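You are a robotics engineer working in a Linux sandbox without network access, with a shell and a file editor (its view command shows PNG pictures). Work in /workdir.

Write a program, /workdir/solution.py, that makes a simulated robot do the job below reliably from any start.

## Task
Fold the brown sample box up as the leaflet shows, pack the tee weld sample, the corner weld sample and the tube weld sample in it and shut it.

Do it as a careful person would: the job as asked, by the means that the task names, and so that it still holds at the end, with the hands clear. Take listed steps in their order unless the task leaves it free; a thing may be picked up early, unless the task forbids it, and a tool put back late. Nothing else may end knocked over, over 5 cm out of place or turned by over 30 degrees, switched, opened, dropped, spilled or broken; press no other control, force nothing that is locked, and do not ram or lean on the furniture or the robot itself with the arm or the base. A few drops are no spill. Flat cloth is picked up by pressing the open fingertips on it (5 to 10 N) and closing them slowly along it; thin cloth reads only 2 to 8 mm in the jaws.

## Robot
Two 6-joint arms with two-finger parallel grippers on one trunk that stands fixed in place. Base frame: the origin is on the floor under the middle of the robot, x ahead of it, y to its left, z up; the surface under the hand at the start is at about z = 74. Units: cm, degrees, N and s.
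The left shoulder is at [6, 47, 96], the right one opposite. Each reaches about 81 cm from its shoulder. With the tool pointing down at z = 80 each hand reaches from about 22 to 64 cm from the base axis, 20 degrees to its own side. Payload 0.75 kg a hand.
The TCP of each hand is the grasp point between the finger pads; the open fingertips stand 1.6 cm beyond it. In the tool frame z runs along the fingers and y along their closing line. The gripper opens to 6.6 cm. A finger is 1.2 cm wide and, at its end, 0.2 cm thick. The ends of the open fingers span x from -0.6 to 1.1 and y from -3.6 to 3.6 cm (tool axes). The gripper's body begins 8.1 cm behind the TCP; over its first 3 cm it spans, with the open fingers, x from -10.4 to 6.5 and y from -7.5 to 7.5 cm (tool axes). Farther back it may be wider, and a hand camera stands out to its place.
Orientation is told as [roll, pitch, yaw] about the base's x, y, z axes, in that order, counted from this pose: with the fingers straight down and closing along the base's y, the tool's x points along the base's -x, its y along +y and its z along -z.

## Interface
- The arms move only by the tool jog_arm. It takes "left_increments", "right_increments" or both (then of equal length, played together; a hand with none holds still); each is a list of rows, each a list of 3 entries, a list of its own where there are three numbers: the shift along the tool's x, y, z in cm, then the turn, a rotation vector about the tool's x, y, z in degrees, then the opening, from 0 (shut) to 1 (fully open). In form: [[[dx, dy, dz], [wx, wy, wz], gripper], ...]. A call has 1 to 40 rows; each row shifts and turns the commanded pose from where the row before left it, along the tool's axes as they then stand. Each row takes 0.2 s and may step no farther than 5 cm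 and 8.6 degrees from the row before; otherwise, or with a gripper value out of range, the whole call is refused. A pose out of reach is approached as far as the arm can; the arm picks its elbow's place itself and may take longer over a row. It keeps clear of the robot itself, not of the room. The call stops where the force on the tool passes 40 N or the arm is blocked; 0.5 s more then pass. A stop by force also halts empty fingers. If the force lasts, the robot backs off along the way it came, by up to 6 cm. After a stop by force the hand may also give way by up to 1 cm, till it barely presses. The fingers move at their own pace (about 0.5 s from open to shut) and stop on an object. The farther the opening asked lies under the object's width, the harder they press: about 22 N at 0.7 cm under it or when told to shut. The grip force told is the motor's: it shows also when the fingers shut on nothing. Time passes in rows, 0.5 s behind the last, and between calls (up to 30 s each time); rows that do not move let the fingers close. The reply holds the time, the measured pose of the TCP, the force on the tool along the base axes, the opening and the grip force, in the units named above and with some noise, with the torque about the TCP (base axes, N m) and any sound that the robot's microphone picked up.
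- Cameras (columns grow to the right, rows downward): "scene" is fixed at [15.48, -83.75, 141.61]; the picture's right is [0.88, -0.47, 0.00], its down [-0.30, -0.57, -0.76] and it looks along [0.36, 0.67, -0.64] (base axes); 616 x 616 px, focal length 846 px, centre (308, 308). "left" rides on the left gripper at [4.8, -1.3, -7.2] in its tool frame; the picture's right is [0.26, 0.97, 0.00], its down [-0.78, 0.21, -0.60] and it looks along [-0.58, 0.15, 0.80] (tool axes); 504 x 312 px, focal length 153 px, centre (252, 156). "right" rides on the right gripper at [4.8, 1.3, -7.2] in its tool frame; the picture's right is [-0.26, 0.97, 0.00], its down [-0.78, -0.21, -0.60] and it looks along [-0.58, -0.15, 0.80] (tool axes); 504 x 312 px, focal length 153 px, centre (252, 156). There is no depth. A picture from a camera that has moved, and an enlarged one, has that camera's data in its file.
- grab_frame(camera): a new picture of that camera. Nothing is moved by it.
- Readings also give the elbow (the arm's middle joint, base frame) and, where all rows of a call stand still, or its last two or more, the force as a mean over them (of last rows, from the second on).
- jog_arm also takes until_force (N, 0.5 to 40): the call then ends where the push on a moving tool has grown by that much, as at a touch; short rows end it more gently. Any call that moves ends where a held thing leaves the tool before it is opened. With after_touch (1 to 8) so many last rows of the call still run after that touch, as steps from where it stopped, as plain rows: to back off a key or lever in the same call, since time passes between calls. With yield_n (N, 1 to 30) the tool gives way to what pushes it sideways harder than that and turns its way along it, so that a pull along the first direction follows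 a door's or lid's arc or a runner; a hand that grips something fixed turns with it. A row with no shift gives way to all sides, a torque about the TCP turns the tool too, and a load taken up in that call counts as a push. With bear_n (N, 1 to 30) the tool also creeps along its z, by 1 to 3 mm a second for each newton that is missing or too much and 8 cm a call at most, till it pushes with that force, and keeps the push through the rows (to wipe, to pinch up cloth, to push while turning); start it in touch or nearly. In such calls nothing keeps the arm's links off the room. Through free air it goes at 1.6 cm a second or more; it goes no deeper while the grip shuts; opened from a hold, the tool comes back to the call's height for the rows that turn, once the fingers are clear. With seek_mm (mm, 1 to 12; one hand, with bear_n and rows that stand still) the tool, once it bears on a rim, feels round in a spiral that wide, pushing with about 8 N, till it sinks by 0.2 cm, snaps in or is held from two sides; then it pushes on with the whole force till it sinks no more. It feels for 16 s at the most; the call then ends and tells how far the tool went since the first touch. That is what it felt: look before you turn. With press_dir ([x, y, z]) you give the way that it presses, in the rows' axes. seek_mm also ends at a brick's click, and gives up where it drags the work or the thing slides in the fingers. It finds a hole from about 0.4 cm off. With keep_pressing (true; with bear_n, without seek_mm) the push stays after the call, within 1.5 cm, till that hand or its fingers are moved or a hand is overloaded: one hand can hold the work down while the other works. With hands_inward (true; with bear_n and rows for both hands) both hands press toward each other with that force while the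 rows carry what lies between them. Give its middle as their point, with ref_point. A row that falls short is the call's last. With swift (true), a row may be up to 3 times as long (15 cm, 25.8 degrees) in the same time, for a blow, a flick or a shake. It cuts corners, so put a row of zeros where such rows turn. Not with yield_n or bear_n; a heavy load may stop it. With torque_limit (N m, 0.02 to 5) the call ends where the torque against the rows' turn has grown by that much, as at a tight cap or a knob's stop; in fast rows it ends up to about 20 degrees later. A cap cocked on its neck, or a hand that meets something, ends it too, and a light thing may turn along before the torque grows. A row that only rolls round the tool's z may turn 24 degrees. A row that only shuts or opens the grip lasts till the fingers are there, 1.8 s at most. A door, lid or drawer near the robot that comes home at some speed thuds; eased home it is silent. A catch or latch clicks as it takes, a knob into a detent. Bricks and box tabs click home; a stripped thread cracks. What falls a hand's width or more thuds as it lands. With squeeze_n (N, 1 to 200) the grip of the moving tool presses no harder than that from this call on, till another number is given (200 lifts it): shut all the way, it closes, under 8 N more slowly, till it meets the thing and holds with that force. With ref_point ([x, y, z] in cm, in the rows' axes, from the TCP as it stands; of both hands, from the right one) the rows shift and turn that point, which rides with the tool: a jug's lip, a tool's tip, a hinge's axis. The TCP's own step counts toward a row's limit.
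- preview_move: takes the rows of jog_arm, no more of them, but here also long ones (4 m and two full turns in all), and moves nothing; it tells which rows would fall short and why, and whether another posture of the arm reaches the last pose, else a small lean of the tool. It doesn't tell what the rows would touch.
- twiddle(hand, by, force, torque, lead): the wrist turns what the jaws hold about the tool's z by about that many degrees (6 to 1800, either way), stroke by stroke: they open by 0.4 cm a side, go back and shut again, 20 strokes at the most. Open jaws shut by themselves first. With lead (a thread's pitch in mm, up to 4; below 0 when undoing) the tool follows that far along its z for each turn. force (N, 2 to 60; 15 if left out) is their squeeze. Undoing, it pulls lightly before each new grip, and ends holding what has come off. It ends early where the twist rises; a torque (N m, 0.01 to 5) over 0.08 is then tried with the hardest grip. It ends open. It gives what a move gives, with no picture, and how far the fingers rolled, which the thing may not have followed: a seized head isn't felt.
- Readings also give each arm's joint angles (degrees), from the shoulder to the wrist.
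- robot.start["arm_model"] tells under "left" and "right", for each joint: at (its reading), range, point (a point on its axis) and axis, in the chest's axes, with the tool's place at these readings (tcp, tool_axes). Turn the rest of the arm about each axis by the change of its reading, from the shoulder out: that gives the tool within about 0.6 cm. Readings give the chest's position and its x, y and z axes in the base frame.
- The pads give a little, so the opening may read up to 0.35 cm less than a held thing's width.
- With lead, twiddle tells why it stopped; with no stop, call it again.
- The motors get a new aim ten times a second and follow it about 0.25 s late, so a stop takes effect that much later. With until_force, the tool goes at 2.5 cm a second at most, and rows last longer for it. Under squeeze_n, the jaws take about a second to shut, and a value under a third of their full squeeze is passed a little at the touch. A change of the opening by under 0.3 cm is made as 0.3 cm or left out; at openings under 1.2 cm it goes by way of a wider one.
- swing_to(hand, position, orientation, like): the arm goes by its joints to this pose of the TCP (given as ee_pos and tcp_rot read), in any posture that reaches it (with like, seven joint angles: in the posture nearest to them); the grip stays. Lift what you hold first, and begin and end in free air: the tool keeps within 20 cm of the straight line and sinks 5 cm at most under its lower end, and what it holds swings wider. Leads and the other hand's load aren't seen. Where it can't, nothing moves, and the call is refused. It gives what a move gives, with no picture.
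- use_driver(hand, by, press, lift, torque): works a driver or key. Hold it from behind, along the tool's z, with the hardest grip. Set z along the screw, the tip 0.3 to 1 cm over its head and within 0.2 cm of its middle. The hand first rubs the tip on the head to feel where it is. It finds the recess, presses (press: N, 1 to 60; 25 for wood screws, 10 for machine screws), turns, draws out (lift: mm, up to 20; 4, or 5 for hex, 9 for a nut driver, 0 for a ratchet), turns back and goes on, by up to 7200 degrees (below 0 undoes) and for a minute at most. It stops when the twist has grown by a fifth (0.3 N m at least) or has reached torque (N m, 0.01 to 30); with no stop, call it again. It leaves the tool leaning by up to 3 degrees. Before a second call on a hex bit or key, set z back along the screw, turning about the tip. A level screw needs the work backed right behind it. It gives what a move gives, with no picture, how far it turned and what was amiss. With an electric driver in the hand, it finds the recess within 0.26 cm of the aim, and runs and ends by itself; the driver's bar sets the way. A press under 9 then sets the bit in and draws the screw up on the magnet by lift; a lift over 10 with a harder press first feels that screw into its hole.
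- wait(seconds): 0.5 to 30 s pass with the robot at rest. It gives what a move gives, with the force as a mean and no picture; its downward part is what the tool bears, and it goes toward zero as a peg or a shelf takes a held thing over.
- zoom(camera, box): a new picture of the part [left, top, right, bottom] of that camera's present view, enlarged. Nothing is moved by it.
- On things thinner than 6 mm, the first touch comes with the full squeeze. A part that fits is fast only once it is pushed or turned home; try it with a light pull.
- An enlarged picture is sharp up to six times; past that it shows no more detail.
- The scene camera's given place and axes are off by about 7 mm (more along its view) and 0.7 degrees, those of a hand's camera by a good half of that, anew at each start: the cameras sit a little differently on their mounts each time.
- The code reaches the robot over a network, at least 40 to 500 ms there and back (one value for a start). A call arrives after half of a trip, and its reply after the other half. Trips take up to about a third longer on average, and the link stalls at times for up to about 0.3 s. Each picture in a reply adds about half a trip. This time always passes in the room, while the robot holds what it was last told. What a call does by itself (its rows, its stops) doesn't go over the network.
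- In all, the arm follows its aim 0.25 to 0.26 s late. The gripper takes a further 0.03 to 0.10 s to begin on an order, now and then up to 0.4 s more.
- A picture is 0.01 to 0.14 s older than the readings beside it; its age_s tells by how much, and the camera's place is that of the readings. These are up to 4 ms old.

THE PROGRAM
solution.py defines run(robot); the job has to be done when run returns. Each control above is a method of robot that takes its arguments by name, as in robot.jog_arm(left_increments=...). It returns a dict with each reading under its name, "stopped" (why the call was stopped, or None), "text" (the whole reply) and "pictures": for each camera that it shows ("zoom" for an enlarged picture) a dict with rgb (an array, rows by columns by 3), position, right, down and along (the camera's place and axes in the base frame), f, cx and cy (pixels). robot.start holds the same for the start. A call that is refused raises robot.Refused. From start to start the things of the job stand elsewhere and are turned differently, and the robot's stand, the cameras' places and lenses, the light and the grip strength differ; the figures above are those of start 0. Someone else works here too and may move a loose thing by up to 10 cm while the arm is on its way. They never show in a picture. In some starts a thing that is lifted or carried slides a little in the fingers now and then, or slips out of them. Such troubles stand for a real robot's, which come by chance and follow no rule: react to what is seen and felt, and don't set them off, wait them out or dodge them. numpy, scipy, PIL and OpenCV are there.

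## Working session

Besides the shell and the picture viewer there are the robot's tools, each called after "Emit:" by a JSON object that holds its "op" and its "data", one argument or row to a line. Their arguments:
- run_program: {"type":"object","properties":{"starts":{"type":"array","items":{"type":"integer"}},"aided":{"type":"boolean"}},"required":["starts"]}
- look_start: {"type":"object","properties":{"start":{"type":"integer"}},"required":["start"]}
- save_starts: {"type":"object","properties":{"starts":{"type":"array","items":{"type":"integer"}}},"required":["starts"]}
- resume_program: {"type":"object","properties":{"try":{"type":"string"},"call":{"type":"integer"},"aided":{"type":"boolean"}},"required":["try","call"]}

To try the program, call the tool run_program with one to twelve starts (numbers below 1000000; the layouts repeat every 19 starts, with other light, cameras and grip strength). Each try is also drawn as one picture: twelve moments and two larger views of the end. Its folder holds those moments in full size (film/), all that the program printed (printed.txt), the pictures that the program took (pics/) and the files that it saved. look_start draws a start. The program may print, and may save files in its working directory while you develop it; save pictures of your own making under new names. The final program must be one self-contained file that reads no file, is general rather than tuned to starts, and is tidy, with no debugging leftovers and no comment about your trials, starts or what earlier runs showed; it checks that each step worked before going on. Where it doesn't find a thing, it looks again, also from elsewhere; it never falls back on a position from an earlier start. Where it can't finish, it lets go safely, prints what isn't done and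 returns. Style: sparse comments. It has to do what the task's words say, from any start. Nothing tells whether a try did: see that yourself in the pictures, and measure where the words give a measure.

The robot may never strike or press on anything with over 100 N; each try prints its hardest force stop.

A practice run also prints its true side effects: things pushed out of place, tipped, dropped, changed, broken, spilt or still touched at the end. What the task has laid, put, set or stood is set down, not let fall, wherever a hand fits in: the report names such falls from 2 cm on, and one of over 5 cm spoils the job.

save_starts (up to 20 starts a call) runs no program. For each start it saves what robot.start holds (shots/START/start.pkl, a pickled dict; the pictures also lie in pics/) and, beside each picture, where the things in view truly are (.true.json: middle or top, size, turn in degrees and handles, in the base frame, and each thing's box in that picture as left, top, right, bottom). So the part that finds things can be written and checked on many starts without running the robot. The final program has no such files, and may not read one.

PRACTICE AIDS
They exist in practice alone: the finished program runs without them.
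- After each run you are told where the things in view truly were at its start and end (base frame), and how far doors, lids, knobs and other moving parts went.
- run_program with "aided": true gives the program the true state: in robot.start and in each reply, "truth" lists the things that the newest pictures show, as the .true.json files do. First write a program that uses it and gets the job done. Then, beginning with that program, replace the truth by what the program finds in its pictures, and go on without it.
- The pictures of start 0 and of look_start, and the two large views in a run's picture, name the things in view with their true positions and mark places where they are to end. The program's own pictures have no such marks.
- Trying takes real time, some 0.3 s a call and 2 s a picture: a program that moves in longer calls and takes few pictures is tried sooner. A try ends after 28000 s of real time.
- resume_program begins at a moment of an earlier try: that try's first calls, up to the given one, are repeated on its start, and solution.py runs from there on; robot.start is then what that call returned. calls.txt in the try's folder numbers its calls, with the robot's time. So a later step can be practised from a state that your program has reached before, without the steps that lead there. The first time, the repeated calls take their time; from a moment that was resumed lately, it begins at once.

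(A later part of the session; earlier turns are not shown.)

Emit:
{"op": "resume_program", "data": {
  "try": "087_start20",
  "call": 240,
  "aided": true
}}

```text
start 20: the program ran to its end; ended at 547 s after 100 calls; force stops 2, the hardest at 40 N; side effects: none; picture: runs/089_start20/film.png
truly, at the start (base frame, cm): brown sample box middle [37.8, 7.5, 74.1], turned -41.0 degrees; tee weld sample middle [42.0, 33.8, 75.0], turned -104.0 degrees; brown sample box inside top [37.9, 7.7, 74.3], turned -41.0 degrees; corner weld sample middle [32.4, 24.4, 75.0], turned 0.0 degrees; tube weld sample middle [49.0, -17.0, 75.0], turned 41.0 degrees; sample box leaflet middle [61.2, 42.3, 87.3], turned -31.0 degrees; brown sample box left lid wing middle [40.0, 25.5, 74.1], turned to 0.0 degrees (shut 90.0, open 0.0); brown sample box inner wall middle [29.8, -1.6, 74.1], turned to 0.0 degrees (shut 90.0, open 0.0); brown sample box wall top middle [31.3, 0.1, 74.1], turned to -0.0 degrees (shut 90.0, open 0.0); brown sample box front wall middle [32.8, 1.8, 74.1], turned to -0.0 degrees (shut 90.0, open 0.0); brown sample box left back ear middle [34.4, 20.5, 74.1], turned to 0.0 degrees (shut 90.0, open 0.0); brown sample box right front ear middle [41.1, -5.6, 74.1], turned to -0.0 degrees (shut 90.0, open 0.0); brown sample box lid flap middle [51.8, 23.7, 74.1], turned to 0.0 degrees (shut 90.0, open 0.0); brown sample box lid middle [47.5, 18.6, 74.1], turned to -0.0 degrees (shut 90.0, open 0.0); brown sample box left front ear middle [24.3, 9.0, 74.1], turned to -0.0 degrees (shut 90.0, open 0.0); brown sample box right side middle [46.2, 0.2, 74.1], turned to 0.0 degrees (shut 90.0, open 0.0)
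truly, at the end (base frame, cm): brown sample box middle [44.7, 4.6, 74.1], turned -42.0 degrees; tee weld sample middle [35.8, 36.7, 75.0], turned -105.0 degrees; brown sample box inside top [44.8, 4.8, 74.3], turned -42.0 degrees; corner weld sample middle [26.7, 27.5, 75.0], turned 1.0 degrees; tube weld sample middle [49.0, -17.0, 75.0], turned 41.0 degrees; brown sample box left lid wing middle [47.3, 22.5, 74.2], turned to 0.4 degrees (shut 90.0, open 0.0); brown sample box left side middle [38.0, 10.8, 76.1], turned to 91.4 degrees (shut 90.0, open 0.0); brown sample box left back ear middle [43.0, 13.0, 76.0], turned to 96.9 degrees (shut 90.0, open 0.0); brown sample box left front ear middle [36.2, 5.3, 76.0], turned to 92.5 degrees (shut 90.0, open 0.0); brown sample box inner wall middle [38.9, -1.6, 79.6], turned to -0.6 degrees (shut 90.0, open 0.0); brown sample box wall top middle [39.1, -1.5, 77.4], turned to 37.5 degrees (shut 90.0, open 0.0); sample box leaflet middle [61.2, 42.3, 87.3], turned -31.0 degrees; brown sample box back wall middle [49.8, 10.3, 74.1], turned to 0.0 degrees (shut 90.0, open 0.0); brown sample box right front ear middle [46.1, -3.8, 76.1], turned to 92.6 degrees (shut 90.0, open 0.0); brown sample box front wall middle [40.0, -0.5, 75.6], turned to 47.8 degrees (shut 90.0, open 0.0); brown sample box lid middle [54.6, 15.5, 74.1], turned to -0.0 degrees (shut 90.0, open 0.0)
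truly, parts that move: brown sample box left lid wing turns from 90 (shut) to 0 (open) degrees: 0 at the start, 0 to 0.4 on the way, 0.4 at the end; brown sample box inner wall turns from 90 (shut) to 0 (open) degrees: 0 at the start, -5.4 to 5 on the way, -0.6 at the end; brown sample box wall top turns from 90 (shut) to 0 (open) degrees: -0 at the start, -0 to 108.5 on the way, 37.5 at the end; brown sample box front wall turns from 90 (shut) to 0 (open) degrees: -0 at the start, -0 to 86.9 on the way, 47.8 at the end; brown sample box left back ear turns from 90 (shut) to 0 (open) degrees: 0 at the start, 0 to 97.1 on the way, 96.9 at the end; brown sample box right front ear turns from 90 (shut) to 0 (open) degrees: -0 at the start, -0 to 111.5 on the way, 92.6 at the end; brown sample box lid flap turns from 90 (shut) to 0 (open) degrees: 0 at the start, 0 to 0.3 on the way, 0.3 at the end; brown sample box lid turns from 90 (shut) to 0 (open) degrees: -0 at the start, -0.2 to -0 on the way, -0 at the end
```

```bash
cd /workdir && cat > dev/lr.sh <<'EOF'
#!/bin/sh
# lr.sh RUN 'grep' [lines]
grep -E "$2" /workdir/runs/$1/log.txt | sed -E "s/(${D:-lbe|rbe})=[0-9/-]+ //g; s/array|np.float64//g; s/([0-9]\.[0-9]{2})[0-9]+/\1/g; s/ +/ /g; s/[()]//g" | cut -c1-${W:-140} | head -${3:-30}
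EOF
chmod +x dev/lr.sh; dev/lr.sh 089_start20 'snap|Plane|TROUBLE|STEP|SOUND|CRASH' 26
```

```text
STEP lock 0
share 1.65, 'right', Plane-2.0, -1, -20,, 2, 4, 40, 30, 315
 snap #247 t=404 over ls=87/89 rs=91/89 lfe=96/93 rfe=96/93 fw=32/54 wt=21/108 iw=15/2 [ 43.8 1.1 -41.3] err[ 0.1 -0.7 -1.3]
TROUBLE lock a hand was stopped: stopped in row 10 right hand: the force on the tool passed its limit at 40 N the readings are from after th
 snap #249 t=407 ls=87/89 rs=91/89 lfe=96/108 rfe=96/108 fw=32/58 wt=21/107 iw=15/2 [ 43.8 1.1 -41.3] err[ 0.1 -0.8 -1.3]
STEP lock 1
share 2.61, 'right', Plane2.0, -1, 0,, 2, 4, 40, 30, 315
 snap #278 t=451 flat ls=90/89 rs=93/89 lfe=97/92 rfe=96/92 fw=29/87 wt=47/12 iw=18/-4 [ 43.9 1.9 -42.5] err[-0.1 -0.6 -1.5]
share 0.94, 'right', Plane2.0, -1, 10,, -2, 4, 40, 30, 315
 snap #301 t=487 over ls=91/91 rs=95/91 lfe=94/92 rfe=93/87 fw=51/51 wt=25/108 iw=-0/5 [ 44. 2.2 -43.1] err[ 0.1 -0.6 -1.1]
TROUBLE lock a hand was stopped: stopped in row 10 right hand: the force on the tool passed its limit at 40 N the readings are from after th
 snap #303 t=490 ls=91/91 rs=95/90 lfe=94/98 rfe=93/101 fw=51/59 wt=25/106 iw=-0/3 [ 44. 2.2 -43.1] err[ 0.1 -0.7 -1.1]
STEP lock 2
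share 2.33, 'right', Plane2.0, -1, 0,, 2, 4, 40, 30, 45
 snap #318 t=517 flat ls=94/91 rs=93/90 lfe=94/92 rfe=93/93 fw=52/84 wt=47/20 iw=16/-5 [ 44.8 3.5 -42.3] err[-0. -0.7 -1.3]
TROUBLE lock the hands cannot get at the box
 snap #333 t=535 ls=93/91 rs=93/90 lfe=92/92 rfe=93/93 fw=47/48 wt=19/38 iw=25/-1 [ 44.7 3.9 -43.7] err[-0. -0.7 -1.7]
 snap #340 t=545 ls=94/91 rs=92 lfe=92/92 rfe=92/93 fw=47/48 wt=19/38 iw=25/-1 [ 44.8 3.8 -43.4] err[ 0.1 -0.8 -1.4]
```

```bash
cd /workdir && wc -l src/*.py && cat dev/mk.sh && cat dev/lr.sh dev/lg.sh && ls runs | tail -20
```

```text
    85 src/a_math.py
   223 src/b_arm.py
   114 src/c_box.py
   335 src/d_sight.py
   396 src/e_job.py
   317 src/f_fold.py
   200 src/g_lid.py
   151 src/h_pack.py
   180 src/i_all.py
  2001 total
#!/bin/sh
# mk.sh [UNTIL] ["checkpoint.pkl ..."] [extra.py]
cd /workdir; cat src/*.py dev/dbg.py $3 > solution.py
python3 - "$1" $2 >> solution.py <<'EOP'
import sys,base64,zlib,pickle
print('UNTIL=%r'%sys.argv[1])
B=[open(f,'rb').read() for f in sys.argv[2:]]
print('STATE=%r'%([base64.b64encode(zlib.compress(b)).decode() for b in B] or None))
for f,b in zip(sys.argv[2:],B): print(f,'resume at call',pickle.loads(b)['n'],file=sys.stderr)
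EOP
python3 -m py_compile solution.py
#!/bin/sh
# lr.sh RUN 'grep' [lines]
grep -E "$2" /workdir/runs/$1/log.txt | sed -E "s/(${D:-lbe|rbe})=[0-9/-]+ //g; s/array|np.float64//g; s/([0-9]\.[0-9]{2})[0-9]+/\1/g; s/ +/ /g; s/[()]//g" | cut -c1-${W:-140} | head -${3:-30}
#!/bin/sh
# lg.sh RUN_START 'from pattern' [lines]: a tidy piece of one log
cd /workdir; sed -n "/$2/,\$p" runs/$1/log.txt | grep -vE "${X:-sample\?|  gap|misses}" | sed -E 's/array//g; s/([0-9]\.[0-9]{2})[0-9]+/\1/g; s/ +/ /g; s/[()]//g' | head -${3:-30} | cut -c1-${W:-190}
085_start19
085_start20
085_start21
085_start23
085_start27
085_start28
085_start29
085_start31
087_start19
087_start20
087_start21
087_start22
087_start23
087_start24
087_start25
087_start27
087_start29
087_start33
088_start20
089_start20
```

```bash
cd /workdir && cat src/i_all.py
```

```text
# ---------------------------------------------------------------- the whole job

FEET = {stage: [(s * x, y, 0) for x, y in points for s in SIDES] for stage, points in {
    'ears': [(15, -2), (15, 2), (9, -5.5)], 'front': [(3, -16.5)], 'roll': [(9, -7.5)],
    'back': [(6, -3.5), (6, 20)], 'leaves': [(6, -3.5), (6, 20)], 'lid': [(6, -5.5)]}.items()}


class Job(Packer):
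    def choose_place(self, stage, angles, liked, plans):
        """Notes the place nearest to the liked one where the table bears the box and the hands can do a stage's steps."""
        now, best = self.box, (-np.inf, None)
        self.box = Box(now.place, angles)
        plans = [plan() for plan in plans]
        changes = np.array(list(product(np.arange(-12, 12.1, 1.5), np.arange(-18, 18.1, 1.5), range(-24, 25, 6))))
        for cost, place in sorted(zip(length(changes / (7, 7, 20)), liked + changes), key=lambda c: c[0]):
            if 2 - cost <= best[0]:
                break
            self.box = Box(place, angles)
            if self.inland(self.box.world(FEET[stage])).min() > 0 and apart(self.card_balls(), self.leaflet) > 1:
                margin = 2
                for i, plan in enumerate(plans):
                    margin = min(margin, (self.share(*plan) or [-np.inf])[0])
                    if margin - cost <= best[0]:
                        plans.insert(0, plans.pop(i))
                        break
                else:
                    best = (margin - cost, place)
        self.box = now
        note('place', stage, best)
        if best[1] is None:
            raise Trouble('there is no room to fold the box')
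        self.places[stage] = best[1]

    def plan_places(self, side=1):
        """Where each stage is done: with the lid pointing ahead and to the left or, failing that, to the right."""
        def liked(x, y, yaw):
            return vec(x, y * side, 90 + side * (yaw - 90))

        tray = {**WALLS, **TRAY}
        try:
            self.choose_place('ears', {**WALLS, **dict.fromkeys(EARS, -20)}, liked(37.5, -5, -42),
                              [partial(self.side_plan, s) for s in SIDES] + [partial(self.ear_plan, name) for name in EARS])
            self.choose_place('front', WALLS, self.places['ears'], [partial(self.front_plan, self.raise_way)])
            self.choose_place('roll', {**WALLS, 'front': 44}, self.places['front'], [partial(self.front_plan, self.roll_way)])
            self.choose_place('back', tray, liked(38, 0, -36), [self.tilt_plan])
            self.choose_place('leaves', {**tray, 'back': 42}, liked(34, -6, -36),
                              [partial(plan, name) for plan in (self.bend_plan, self.crease_plan) for name in LEAVES])
            self.choose_place('lid', {**tray, 'back': 40, 'flap': 60, **dict.fromkeys(LEAVES[:2], 95)}, liked(35, -1, -33), [self.shut_plan])
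        except Trouble:
            if side < 0:
                raise
            self.plan_places(-1)

    def placed(self, stage, within):
        return self.box.off(self.places[stage]) < (within if self.inland(self.box.world(FEET[stage])).min() > -1 else 1.3)

    def bring(self, stage, within):
        """Drags or carries the box to the place for a stage, unless it is near enough."""
        for _ in range(14):
            if self.placed(stage, within):
                return
            (self.carry if self.locked else self.drag)(self.places[stage])
            within = 1.3
        raise Trouble('the box does not come to its place')

    def insist(self, what, step, done, stage=None, tries=4):
        """Repeats a step until it has worked: after trouble from a fresh look, and at another place if this one is cramped."""
        cramped = None
        for attempt in range(tries):
            if not self.doubts and done():
                break
            self.whim = 0.4 * attempt
            try:
                if self.doubts:
                    self.relook()
                if stage and cramped:
                    self.choose_place(stage, self.box.angles, self.box.place, [lambda: cramped.plan])
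                if stage and not done():
                    self.bring(stage, 0 if cramped else 3)
                cramped = None
                if not done():
                    note('STEP', what, attempt)
                    step()
            except Trouble as trouble:
                note('TROUBLE', what, trouble)
                snap(self)
                cramped = trouble if isinstance(trouble, Cramped) else None
                self.recover()
        failed, self.whim = self.doubts or not done(), 0
        if failed:
            raise Trouble('could not ' + what)

    def settle(self, stage):
        self.insist('bring the box within reach', partial(self.bring, stage, 1.3), partial(self.placed, stage, 1.3))

    def clear_the_way(self):
        stops = [self.box.place, *self.drag_stops(self.places['ears']), *self.places.values()]
        swept = np.concatenate([Box(a).towards(b, t).bent(TRAY if i >= len(stops) - 4 else {}).spots()[::2]
                                for i, (a, b) in enumerate(zip(stops, stops[1:])) for t in np.linspace(0, 1, 9)])
        for name in SAMPLES:
            self.insist('put the %s sample aside' % name, partial(self.park, name, swept), lambda: not self.in_the_way(name, swept), tries=6)

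    def reached(self, name, angle):
        return lambda: self.box.angles[name] > angle

    def prepare(self):
        self.find_things()
        views = self.take_stock(4)
        self.table = table_sides(views)
        self.spot_samples(views)
        self.plan_places()
        save(self, 'survey')
        self.clear_the_way()
        save(self, 'cleared')
        self.settle('ears')
        self.take_stock(4)

    def fold_sides(self):
        for s in SIDES:
            self.insist('fold a side up', partial(self.fold_side, s), self.reached(('side', s), 76), 'ears', tries=6)
        save(self, 'sides')
        for name in EARS:
            self.insist('fold an ear in', partial(self.fold_ear, name), self.reached(name, 62), 'ears')

    def fold_front(self):
        self.settle('front')
        self.insist('raise the front wall', self.raise_front, self.reached('front', 28), 'front', tries=6)
        save(self, 'raised')
        self.insist('lock the front wall', self.lock_front, lambda: self.locked, 'roll', tries=5)

    def lock_front(self):
        if self.box.angles['top'] + self.box.angles['inner'] > 34:
            self.straighten()
        if self.whim or min(self.box.angles['side', s] for s in SIDES) < 82:
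            self.right_sides()
        self.roll_front()

    def fold_back(self):
        self.insist('raise the back wall', self.raise_back, lambda: self.box.angles['back'] + self.box.angles['base'] > 33, 'back')

    def fold_leaf(self, name):
        (self.bend if self.box.angles[name] < 24 else self.crease)(name)

    def fold_leaves(self):
        for least in ((24, 24, 24), (90, 90, 50)):
            for name, angle in zip(LEAVES, least):
                self.insist('fold the wings and the flap', partial(self.fold_leaf, name), self.reached(name, angle), 'leaves', tries=5)
            save(self, 'leaves%d' % angle)

    def pack_all(self):
        self.insist('set the tray down', self.lower, lambda: self.box.angles['base'] < 10)
        self.settle('lid')
        save(self, 'carried')
        for name in SAMPLES:
            self.insist('pack the %s sample' % name, partial(self.pack, name), partial(self.packed, name), tries=7)

    def shut_lid(self):
        self.insist('shut the lid', self.shut, lambda: self.box.angles['back'] + self.box.angles['lid'] > 166, 'lid')
        self.withdraw()


STAGES = {'finding the things': Job.prepare, 'folding the sides and ears': Job.fold_sides, 'locking the front wall': Job.fold_front,
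          'raising the back wall': Job.fold_back, 'folding the wings and the flap': Job.fold_leaves,
          'packing the samples': Job.pack_all, 'shutting the lid': Job.shut_lid}


def run(robot):
    job, left = Job(robot), list(STAGES)
    try:
        while left:
            STAGES[left[0]](job)
            left.pop(0)
    except Trouble as trouble:
        print('Gave up: %s. Not done: %s.' % (trouble, ', '.join(left)))
        try:
            job.withdraw()
        except Trouble:
            print('The hands could not draw back fully.')
```

```bash
cd /workdir && cat src/f_fold.py
```

```text
# ---------------------------------------------------------------- the tray

SIDES = (1, -1)
FLIPS = (1, -1)
TILTS = (0, 10, -10, 20, -20)
EARS = [(name, s) for s in (-1, 1) for name in ('back ear', 'front ear')]
WALLS = {name: 88 for name in [('side', 1), ('side', -1), *EARS]}
TRAY = {name: 90 for name in ('front', 'top', 'inner', ('side', 1), ('side', -1), ('front ear', 1), ('front ear', -1))}
FRONT_STANCES = [{'front': f, 'top': t, 'inner': i} for f, t, i in product(range(35, 96, 12), range(0, 91, 15), range(0, 91, 15))]
DRAG_SPOTS = {'base': list(product((-6, 0, 6), (-3, 3))), 'lid': list(product((-6, 0, 6), (12, 17))), 'front': list(product((-6, 0, 6), [-7.6])),
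              ('side', -1): [(-11, 0)], ('side', 1): [(11, 0)]}


def resistance(width, angle, radius):
    """The force, at this radius, that bends a fresh crease of this width to the angle."""
    return 0.0165 * width * min(angle, 9 + 0.4 * angle) / radius


class Plane:
    """The upright plane across a crease: u runs outward from the crease, z up."""

    def __init__(self, origin, outward, flip, tilt):
        self.origin, self.outward, self.out, self.flip, self.tilt = vec(*origin, 0), outward, bearing(outward), flip, tilt
        self.floor = 0.11 + 0.5 * abs(sin(tilt))

    def __repr__(self): return 'Plane%s' % ((self.origin[0], self.flip, self.tilt),)  # debug
    def vector(self, u, z):
        return self.out * u + UP * z

    def finger(self, u, z, lean=8, gap=SPAN, push=(0, 0), outer=True):
        """The waypoint that puts the outer (or inner) fingertip at (u, z), the jaws closing in this plane."""
        R = tool(self.outward + 90 * self.flip, lean, self.outward) @ ry(self.tilt * self.flip)
        p = self.origin + self.vector(u, z) + self.vector(-cos(lean), sin(lean)) * gap / 2 * (1 if outer else -1)
        return p, R, gap / SPAN, self.vector(*push)

    def outer(self, box, arm):
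        """Where the outer fingertip is, as (u, z)."""
        p, R = arm.pose()
        tips = box.local([p + R[:, 1] * arm.gap / 2, p - R[:, 1] * arm.gap / 2]) - self.origin
        return vec(*max((tip @ self.out, tip[2]) for tip in tips))

    def under_edge(self, reach, steps):
        """The outer finger leads a panel's edge up: per step the angle, how far the tip reaches below the edge, and the push."""
        return [self.finger(reach + 0.5, z) for z in (5, self.floor)] + [
            self.finger(reach * cos(a) + 0.15 * sin(a) - 0.14 * below, self.floor + reach * sin(a) - below, push=(-force, 0)) for a, below, force in steps]

    def on_face(self, radius, angle, force=0):
        c, s = cos(angle), sin(angle)
        return self.finger(radius * c - 0.15 * s, self.floor + radius * s + 0.15 * c, push=(-force * s, force * c))


def plane_ways(way, origins, outward, tilts=TILTS, check=slice(None, None, 2)):
    planes = [Plane(origin, outward, flip, tilt) for origin, flip, tilt in product(origins, FLIPS, tilts)]
    return Ways(way, lambda plane: abs(plane.tilt) / 25, planes, check=check)


class Folder(Surveyor):
    def pick_edge(self, hand, plane, reach, angle, force):
        """Lifts a flat panel by friction on its cut edge, so that it stays off the table when let go. Gives the table's height."""
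        arm, start = self.rig[hand], reach + 0.4
        self.go(**{hand: plane.finger(start, 1.3)}, free=True)
        for depth in (0.5, 0.9):
            self.go(**{hand: plane.finger(start, plane.floor - depth)}, step=0.5)
            table = plane.outer(self.box, arm)[1]
            if table > plane.floor - depth + 0.25:
                break
        self.go(**{hand: plane.finger(start - 0.6, table - 0.65, 8, SPAN - 1.2, (-force - 1, 0))}, rest=2)
        note('table', table, depth, 'edge', plane.outer(self.box, arm))
        self.go(**{hand: plane.finger(start - 0.65, table + 0.6, 8, SPAN - 1.2, (-force - 1, 0))}, step=0.11, gently=True)
        way = [plane.finger(start - 0.6 - reach * (1 - cos(a)) - a / 150, table + reach * sin(a), 8, SPAN - 1.2, (-force * cos(a), 0))
               for a in np.linspace(14, angle, 6)]
        self.go(**{hand: way}, step=reach / 20, gently=True)
        peek(self, 'lifted')
        self.go(**{hand: [plane.finger(reach * cos(0.7 * angle) + 0.3, reach * sin(0.8 * angle)), plane.finger(reach + 0.6, 1.5)]}, step=0.8)
        return table

    def side_way(self, plane):
        steps = ((7, 0.5, 2), (14, 0.7, 3), (22, 0.85, 3), (32, 1, 3), (45, 1.2, 2.8), (60, 1.2, 2.2), (75, 1.1, 2))
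        return plane.under_edge(HEIGHT, steps) + [plane.on_face(2.9, a, force) for a, force in ((90, 2), (105, 2), (120, 2), (135, 2.5), (150, 4))]

    def side_plan(self, s):
        return plane_ways(self.side_way, [(s * SIDE_X, 0)], 90 - 90 * s, check=slice(1, None, 3)), tip_holds([(-3 * s, 0), (-6 * s, 0)], 90 + 90 * s)

    def fold_side(self, s):
        """Folds a side well past upright and holds it there a while, so that it springs back to upright."""
        hand, plane = self.set_up(*self.side_plan(s))
        name, way, peak, table = ('side', s), self.side_way(plane), 150, 0
        if self.box.angles[name] < 10:
            self.doubts = [any_angle(name, 0, 40)]
            table = self.pick_edge(hand, plane, HEIGHT, 42 + 5 * self.whim, 5 + self.whim)
            self.relook({name: 14})
            if self.box.angles[name] < 8:
                return
        self.doubts = [[{name: a, ('front ear', s): -20 * (a > 70), ('back ear', s): -20 * (a > 70)} for a in range(0, 121, 8)]]
        self.go(**{hand: way[1]}, step=0.6)
        self.go(**{hand: way[2:]}, step=0.5)
        for force in (6, 8, 10, 12, 14, 14, 14):
            u, z = plane.outer(self.box, self.rig[hand])
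            angle = np.degrees(np.arctan2(z - table - HALF_CARD, u)) % 360
            if angle > peak - 2:
                break
            self.go(**{hand: plane.on_face(2.9, peak, force)}, rest=3)
        peek(self, 'peak', angle, force)
        self.go(**{hand: plane.on_face(2.9, peak, 3)})
        self.rig.wait(15)
        self.go(**{hand: [plane.on_face(3, a) for a in (130, 110, 90)] + [plane.finger(2, z) for z in (3.5, 7)]})
        self.relook(self.doubts[0][11])

    def ear_way(self, name, flip, tilt):
        """The jaws take the corner between side and ear, turn with it and squeeze it flat."""
        way, radius, s, t = [], 2.7, name[1], PANELS[name].away[1]
        for a in (min(self.box.angles[name], 0) - 30, -20, 0, 25, 50, 75, 100, 120, 140, 158, 172):
            along, face = vec(-s * sin(a), t * cos(a), 0), vec(s * cos(a), t * sin(a), 0)
            on_ear = radius * along + np.interp(a, (0, 90, 172), (0.6, 0.5, 0.15)) * face
            on_side = vec(s * np.interp(a, (0, 60, 120, 172), (1.8, 1.3, 0.5, 0.15)), -t * radius, 0)
            across = on_ear - on_side
            towards = np.degrees(np.arctan2(-across[0] * s * t, across[1] * s * t))
            push = -face * resistance(3.4, max(a, 0), radius) * (a < 110)
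            way.append((vec(s * SIDE_X, t * EAR_Y, 2.1) + (on_ear + on_side) / 2, tool(towards + 90 - 90 * flip, tilt, towards),
                        min(1, length(across) / SPAN), push))
        return [(way[0][0] + UP * 4, *way[0][1:])] + way

    def ear_plan(self, name):
        s = name[1]
        return (Ways(partial(self.ear_way, name), lambda flip, tilt: (15 - tilt) / 20, FLIPS, (15, 8, 0), check=slice(1, None, 2)),
                tip_holds([(-6 * s, 0), (-6 * s, -9), (-6 * s, 12)], 90 + 90 * s))

    def fold_ear(self, name):
        hand, *kind = self.set_up(*self.ear_plan(name))
        way = self.ear_way(name, *kind)
        self.doubts = [any_angle(name, -32, 112)]
        self.go(**{hand: way[1]}, free=True)
        self.go(**{hand: way[2:]}, step=0.6, rest=2)
        peek(self, 'flat')
        back = [(p, R, grip, NO_PUSH) for p, R, grip, _ in way[-3:-8:-1]]
        self.go(**{hand: back + [(back[-1][0] + UP * 4,)]}, step=1.2)
        self.relook({name: 96})

    def right_way(self, s, facing, lean, towards):
        R = tool(facing, lean, 90 - 90 * s + towards)
        return [(vec(s * (SIDE_X + u), 0, z), R, 0, vec(-s * force, 0, 0)) for u, z, force in ((3, 6, 0), (3, 3, 0), (0, 3, 1), (2.5, 3, 0), (2.5, 7, 0))]

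    def right_sides(self):
        """Pushes both sides upright at once."""
        plan = [Ways(partial(self.right_way, s), lambda facing, lean, towards: (lean == 15) * 0.3 - abs(sin(facing)) * 0.3,
                     range(0, 360, 45), (15, 30), (-45, 0, 45), check=slice(1, 3)) for s in SIDES]
        hand, *kinds = self.agree(*plan, True)
        ways = {h: ways.way(*kind) for h, ways, kind in zip((hand, OTHER[hand]), plan, kinds)}
        self.let_go()
        self.hover(**{h: way[0] for h, way in ways.items()})
        self.relook()
        self.go(**{h: way[1] for h, way in ways.items()}, free=True)
        self.go(**{h: way[2:] for h, way in ways.items()}, step=0.6)
        self.doubts = [any_angle(('side', s), 70, 102) for s in SIDES]
        self.relook()

    def raise_way(self, plane):
        steps = ((5, 0.7, 1.5), (12, 1, 2), (22, 1.2, 2), (32, 1.4, 2), (45, 1.6, 2), (60, 1.8, 1.8), (75, 2, 1.8), (90, 2.2, 2))
        return plane.under_edge(INNER_END - WALL_Y, steps) + [plane.finger(-1, 5.9, push=(-2.5, 0))]

    def front_plan(self, way):
        return (plane_ways(way, [(-2, -WALL_Y), (2, -WALL_Y)], -90, check=slice(-1, 0, -3)),
                tip_holds([(-2, 4), (2, 4), (-5, 3), (5, 3)], 90))

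    def raise_front(self):
        hand, plane = self.set_up(*self.front_plan(self.raise_way))
        way, self.doubts = self.raise_way(plane), [any_angle('front', 0, 80), any_angle('top', 0, 40), any_angle('inner', 0, 24)]
        if self.box.angles['front'] < 7:
            self.pick_edge(hand, plane, INNER_END - WALL_Y, 48, 4 + self.whim)
            doubts = self.doubts
            self.relook({'front': 10, 'top': 5})
            if self.box.angles['front'] < 6:
                return
            self.doubts = doubts
        self.go(**{hand: way[1]}, step=0.8)
        self.go(**{hand: way[2:]}, step=0.6)
        peek(self, 'peak')
        self.go(**{hand: [plane.finger(3, 6), plane.finger(8, 6), plane.finger(8, 10)]})
        self.relook({'front': 44, 'top': 4, 'inner': 3})

    def straighten_way(self, plane):
        return [plane.finger(u, z, 0, gap, outer=False) for u, z, gap in (
            (-1.8, 11, SPAN), (-1.8, 2.6, SPAN), (0.1, 2.6, 0), (0.1, 2.6, 0), (-1.5, 2.6, SPAN), (-1.5, 11, SPAN))]

    def straighten(self):
        """Presses the front wall flat between the jaws; with its top bent too far it would not come upright in the roll."""
        hand, plane = self.set_up(*self.front_plan(self.straighten_way))
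        way, self.doubts = self.straighten_way(plane), [FRONT_STANCES]
        self.go(**{hand: way[:2]}, free=True)
        self.go(**{hand: way[2]}, step=0.3, rest=25)
        peek(self, 'flat')
        self.go(**{hand: way[3:]}, step=1)
        self.relook({'front': 50, 'top': 28, 'inner': 0})

    def roll_way(self, plane):
        """One finger leads the inner wall over; the other stands behind the front wall and keeps it just short of upright."""
        f, t, i = (self.box.angles[k] for k in ('front', 'top', 'inner'))
        way = []
        for front, top, inner, at, lean, slack, push in (
                (f - 10, t, i, 2.7, 32, 1.5, (0, 0)), (70, max(t, 8), max(i, 4), 2.7, 32, 1.5, (-0.7, 0)),
                (90, max(t, 25), max(i, 10), 2.8, 30, 1.5, (-1.5, -0.5)), (91, max(t, 45), max(i, 10), 2.9, 30, 1.2, (-1.2, -1)),
                (89, 60, max(i, 10), 2.7, 28, 1.5, (-0.5, -2.5)), (85, 74, max(i, 10), 2.5, 25, 1.2, (0.5, -3.5)),
                (85, 88, max(i, 14), 2.3, 18, 1, (0.5, -4)), (86, 90, max(i, 30), 2.5, 10, 0.8, (0.5, -4)),
                (87, 90, 48, 2.9, 2, 0.7, (0.5, -4)), (88, 90, 55, 3.4, -4, 0.5, (0.5, -3))):
            a = front + top + inner
            u, z = (HEIGHT * bearing(front) + 0.68 * bearing(front + top) + at * bearing(a) + HALF_CARD * bearing(a - 90))[:2]
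            gap = (HALF_CARD - u * sin(front) + z * cos(front)) / sin(front + lean) + slack + (4.2 - z) * max(cos(front + lean), 0)
            way.append(plane.finger(u, z + HALF_CARD, lean, np.clip(gap, 0, SPAN), push, outer=False))
        return ([(way[0][0] + vec(0, -1.5, z), *way[0][1:]) for z in (5, 0)] + way
                + [plane.finger(u, z + plane.floor, -4, gap, push, outer=False)
                   for u, z, gap, push in ((-2.85, 0.5, 3.6, (0, -3)), (-0.85, 0.7, 0.9, (-1.5, 0)), (-0.85, 0.7, 0.9, (0, -30)))])

    def roll_front(self):
        """Rolls the front wall over the ears, pinches it and presses the tabs into their slots."""
        hand, plane = self.set_up(*self.front_plan(self.roll_way))
        way = self.roll_way(plane)[:-1]
        self.doubts = [FRONT_STANCES]
        self.go(**{hand: way[1:3]}, free=True)
        self.go(**{hand: way[3:8]}, step=0.5, spin=4)
        peek(self, 'over')
        self.go(**{hand: way[8:-1]}, step=0.5, spin=4)
        for _ in range(3):
            high = self.tip(hand)[2] - way[-2][0][2]
            peek(self, 'down', high)
            if high < 0.25:
                break
            if high > 2:
                raise Trouble('the inner wall does not go down')
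            self.go(**{hand: (self.box.local(self.rig[hand].goal[0]) - UP * min(high, 0.6),)}, step=0.3)
        self.rig.heard = ''
        self.go(**{hand: [way[-1], (None, None, 0)]}, step=0.15, rest=1)
        peek(self, 'closed', self.rig[hand].gap)
        for force in (20, 28, 30, 30):
            if self.rig.heard.count('click') < 2:
                self.go(**{hand: (None, None, None, (0, 0, -force))}, rest=5)
        p = self.tip(hand)
        self.go(**{hand: [(p, None, None, NO_PUSH), (None, None, 0.5), (p + UP * 7,)]})
        if 'click' in self.rig.heard:
            self.box, self.locked, self.doubts = self.box.bent(TRAY), list(TRAY), []
        else:
            self.rig.wait(8)
        self.relook()

    def drag_way(self, place, hand, spot, facing):
        """A fingertip, pressed on the card, goes along with it to a place."""
        R = self.box.axes.T @ tool(facing, 20, 110 * self.rig[hand].side)
        points = [self.box.local(self.box.towards(place, t).world(spot + UP * (2 * HALF_CARD + lowest(R)))) for t in np.linspace(0, 1, 7)]
        return [(p, R, 0, 2.5 * d / max(length(d), 0.01) - 6 * UP) for p, d in zip(points, np.gradient(points, axis=0))]

    def stroke(self, place):
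        """The fingertips' ways for one drag to a place: with both hands or, if the blank need not turn, with one. Or None."""
        spots, options = [vec(*spot, 0) for name, some in DRAG_SPOTS.items() if self.box.angles.get(name, 0) < 10 for spot in some], []
        for h in HANDS:
            ways = Ways(partial(self.drag_way, place, h), lambda spot, facing: abs(facing) / 200, spots, (0, 60, -60, 120, -120), check=slice(0, None, 2))
            kinds, bodies, margins = self.postures(h, ways)
            margins = np.minimum(margins, apart(bodies[:, 0, 0], self.card_balls(above=1)))
            options.append([(h, ways.kinds[k], b, min(m, 3), ways.cost[k]) for k, b, m in zip(kinds, bodies, margins) if m > 0])
        best, choice = -np.inf, ()
        for left, right in product(*options):
            spread = length(left[1][0] - right[1][0])
            bonus = min(spread, 24) / 6 - left[4] - right[4]
            if spread > 11 and min(left[3], right[3]) + bonus > best:
                least = min(left[3], right[3], apart(left[2], right[2]).min())
                if least > 0.3 and least + bonus > best:
                    best, choice = least + bonus, (left, right)
        if not choice and abs(wrap(place[2] - self.box.place[2])) < 1:
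            choice = sorted(options[0] + options[1], key=lambda o: o[4] - o[3] + length(o[1][0] - MIDDLE) / 5)[:1]
        return {h: self.drag_way(place, h, *kind) for h, kind, *_ in choice}

    def drag_stops(self, place):
        """The places by which the blank gets to a place without touching the leaflet: straight, or turning where there is room."""
        def leeway(box):
            return min(apart(self.card_balls(box), self.leaflet), 2 * self.inland(box.world(MIDDLE)) - 12)

        best, goal = (np.inf, None), Box(place, self.box.angles)
        least, ends = min(leeway(self.box), leeway(goal), 2) - 0.3, [box.world(MIDDLE) for box in (self.box, goal)]
        for shift in sorted(product(range(-9, 10, 3), range(-9, 10, 3), [0]), key=length):
            middle = ends[1] + shift
            turning = [centred(middle, box.place[2]).bent(box.angles) for box in (self.box, goal)]
            for boxes in ([self.box, goal], [self.box, *turning, goal])[int(length(ends[1] - ends[0]) > 10):]:
                if all(leeway(a.towards(b.place, t)) > least for a, b in zip(boxes, boxes[1:]) for t in np.linspace(0, 1, 13)):
                    return [b.place for a, b in zip(boxes, boxes[1:]) if a.off(b.place) > 1]
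        raise Trouble('there is no room to turn the blank')

    def drag(self, place):
        """One stroke of the blank's way to a place."""
        stop = (self.drag_stops(place) or [place])[0]
        turn_left = abs(wrap(stop[2] - self.box.place[2]))
        stops = [self.box.towards(stop, 1 / parts).place for parts in np.ceil(turn_left / 65 + 0.01) + np.arange(3)]
        for stop_now in stops + [centred(Box(stop).world(MIDDLE), self.box.place[2]).place]:
            ways = self.stroke(stop_now)
            if ways:
                break
        else:
            raise Trouble('the hands cannot drag the blank')
        note('drag', {h: w[0][0][:2] for h, w in ways.items()}, stop_now)
        self.let_go()
        self.hover(**{h: (ways[h][0][0] + UP * 6, *ways[h][0][1:]) if h in ways else self.local_aside(h) for h in HANDS})
        if self.relook() > 2:
            raise Trouble('the blank has moved')
        self.go(**{h: (way[0][0] + UP,) for h, way in ways.items()}, free=True)
        self.go(**{h: [way[0][:3], (None, None, None, -6 * UP)] for h, way in ways.items()}, step=0.5)
        self.go(**ways, step=0.9)
        for _ in range(3):
            misses = {h: (self.box.world(way[-1][0]) - self.rig[h].pose()[0]) * [1, 1, 0] for h, way in ways.items()}
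            note('  misses', *misses.values())
            if max(map(length, misses.values())) > 0.3:
                self.rig.move({h: [(self.rig[h].goal[0] + miss,)] for h, miss in misses.items()}, step=0.8)
        self.go(**{h: [(self.tip(h) + UP * z, None, None, -force * UP) for z, force in ((0, 6), (1, 0), (8, 0))] for h in ways})
        self.box = Box(stop_now, self.box.angles)
        self.relook()

    def local_aside(self, hand):
        p, R, grip = self.aside(hand)
        return self.box.local(p), self.box.axes.T @ R, grip
```

```bash
cd /workdir && cat dev/dbg.py && dev/mk.sh && tail -5 solution.py
```

```text
import pickle, base64, zlib, time, traceback
np.set_printoptions(precision=2,suppress=True,linewidth=200)
_log=open('log.txt','w'); _G={'spy':None,'v':None}
def note(*a):
    _log.write(' '.join(str(round(float(x),2)) if isinstance(x,(float,np.floating)) else str(x) for x in a).replace('np.float64','').replace('\n',' ')+'\n'); _log.flush()
def tparse(r):
    t=r.get('truth',[]); t=t['things'] if isinstance(t,dict) else t
    return {x['name'].replace('brown sample box ','').replace('brown sample box','box'):x for x in t}
SHORT={'left side':('ls',('side',-1)),'right side':('rs',('side',1)),'left front ear':('lfe',('front ear',-1)),'right front ear':('rfe',('front ear',1)),'left back ear':('lbe',('back ear',-1)),'right back ear':('rbe',('back ear',1)),'front wall':('fw','front'),'wall top':('wt','top'),'inner wall':('iw','inner'),'back wall':('bw','back'),'lid':('lid','lid'),'left lid wing':('lw',('wing',-1)),'right lid wing':('rw',('wing',1)),'lid flap':('fl','flap')}
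def angs(j,T,box=None):
    box=box or j.box; out=[]
    for k,(s,n) in SHORT.items():
        e=box.angles[n]+(box.angles['base'] if n=='back' else 0); t=T[k]['now'] if k in T else None
        if n in j.locked and (t is None or abs(t-e)<15) or j.locked and 'ear' in k and (t is None or abs(t-e)<15): continue
        if abs(e)>1 or t is not None and abs(t)>1: out.append(f"{s}={e:.0f}"+(f"/{t:.0f}" if t is not None else ''))
    if box.angles['base']>1: out.append(f"base={box.angles['base']:.0f}")
    out.append(str(box.place.round(1)))
    if 'box' in T: d=box.place-[*T['box']['centre'][:2],T['box']['yaw']]; d[2]=wrap(d[2]); out.append('err'+str(d.round(1))+(f" TILT {T['box']['tilt']}" if T['box']['tilt'] else ''))
    return ' '.join(out)
class Spy:
    def __init__(s,robot,n=0): s._r=robot; s.n=n; s.start=robot.start; s.Refused=robot.Refused; s.clock=0; s.T={}; s.aided='truth' in robot.start; _G['spy']=s; s.t0=time.time()
    def __getattr__(s,k):
        f=getattr(s._r,k)
        def g(**kw):
            r=f(**kw); s.n+=1; s.clock=r.get('clock',s.clock)
            if k in('jog_arm','wait','swing_to'): s.T={}
            else: s.T.update(tparse(r))
            for l in r['text'].split('\n'):
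                if any(w in l.lower() for w in ('click','thud','sound','heard','crack')): note('  SOUND',l[:150])
            if k=='jog_arm':
                if r['stopped']: note('  STOP',s.n,r['stopped'][:120])
                for l in r['text'].split('\n'):
                    if any(w in l for w in ('short','clear','reach','itself')): note('  TEXT',s.n,l[:200])
            return r
        return g
def stamp(j): return f'#{j.robot.n} t={j.robot.clock:.0f}'
def snap(j,p=(0,0,2),half=18,tag='',*vals):
    if not j.box: return
    v=_G['v']; P=j.box.world(p); u,w=v.project(P); s=half*v.f/((P-v.eye)@v.axes[:,2])
    s=min(s,307); u=np.clip(u,s,616-s); w=np.clip(w,s,616-s)
    j.robot.zoom(camera='scene',box=[int(u-s),int(w-s),int(u+s),int(w+s)]); note('  snap',stamp(j),tag,*vals,angs(j,j.robot.T))
def peek(j,tag,*vals):
    if j.robot.aided: snap(j,(0,2,2),18,tag,*vals)
    else: note('  peek',stamp(j),tag,*vals)
def looked(j,views,box,matched,missed,wide): note('  look',stamp(j),'WIDE'*wide,f'{matched}/{missed}',angs(j,j.robot.T,box))
def spotted(j,views,found):
    T=j.robot.T; out=[]
    for k,p in found.items():
        t=T.get(k+' weld sample'); out.append(f'{k} {p.round(1)}'+(' err'+str((p-[*t['centre'][:2],t['yaw']]).round(1)) if t else ''))
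    note('  spotted',stamp(j),*out)
def _plain(o):
    if isinstance(o,dict): return {k:_plain(v) for k,v in o.items()}
    if isinstance(o,list): return [_plain(v) for v in o]
    if isinstance(o,tuple): return tuple(_plain(v) for v in o)
    if type(o).__name__ in ('Box','Arm'): return ('@',type(o).__name__,_plain(o.__dict__))
    return o
def _rich(o):
    if isinstance(o,dict): return {k:_rich(v) for k,v in o.items()}
    if isinstance(o,list): return [_rich(v) for v in o]
    if isinstance(o,tuple) and len(o)==3 and isinstance(o[0],str) and o[0]=='@':
        x=globals()[o[1]].__new__(globals()[o[1]]); x.__dict__.update(_rich(o[2])); return x
    if isinstance(o,tuple): return tuple(_rich(v) for v in o)
    return o
class Enough(Exception): pass
def save(j,name):
    d={k:v for k,v in j.__dict__.items() if k not in('robot','rig','sightings','rng')}
    pickle.dump(dict(job=_plain(d),arms=_plain(j.rig.arms),n=j.robot.n,scene=_G['pic'],stage=_G['stage']),open(f'ck_{name}.pkl','wb'))
    note('CHECKPOINT',name,stamp(j),f'real {time.time()-j.robot.t0:.0f}')
    if name==UNTIL: raise Enough
def run(robot):
    if STATE is None or robot.start.get('clock',0)<1:
        j=Job(Spy(robot)); _G['pic']={**robot.start['pictures']['scene'],'rgb':np.zeros((4,4,3),np.uint8)}; first=0
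    else:
        d=min((pickle.loads(zlib.decompress(base64.b64decode(x))) for x in STATE),key=lambda d:sum(length(d['arms'][h][2]['told'][0]-robot.start[h+'_ee_pos']) for h in HANDS)); j=Job.__new__(Job); j.__dict__.update(_rich(d['job'])); j.robot=Spy(robot,d['n']); j.rng=np.random.default_rng(0); j.sightings=[]; j.surveyed=[]
        j.rig=Rig.__new__(Rig); j.rig.robot=j.robot; j.rig.arms=_rich(d['arms']); j.rig.heard=''; j.rig.carrying=None; j.rig.adrift=False; j.rig.take(robot.start); _G['pic']=d['scene']; first=d['stage']
    _G['v']=View(_G['pic'])
    try:
        if 'experiment' in globals(): return experiment(j)
        for i,(name,stage) in list(enumerate(STAGES.items()))[first:]:
            _G['stage']=i; stage(j); _G['stage']=i+1; save(j,stage.__name__)
        note('DONE',stamp(j))
    except Enough: pass
    except Trouble as e:
        note('GAVE UP',e); snap(j)
    except Exception:
        note('CRASH',traceback.format_exc()[-900:])
        note('GAVE UP',e); snap(j)
    except Exception:
        note('CRASH',traceback.format_exc()[-900:])
UNTIL=''
STATE=None
```

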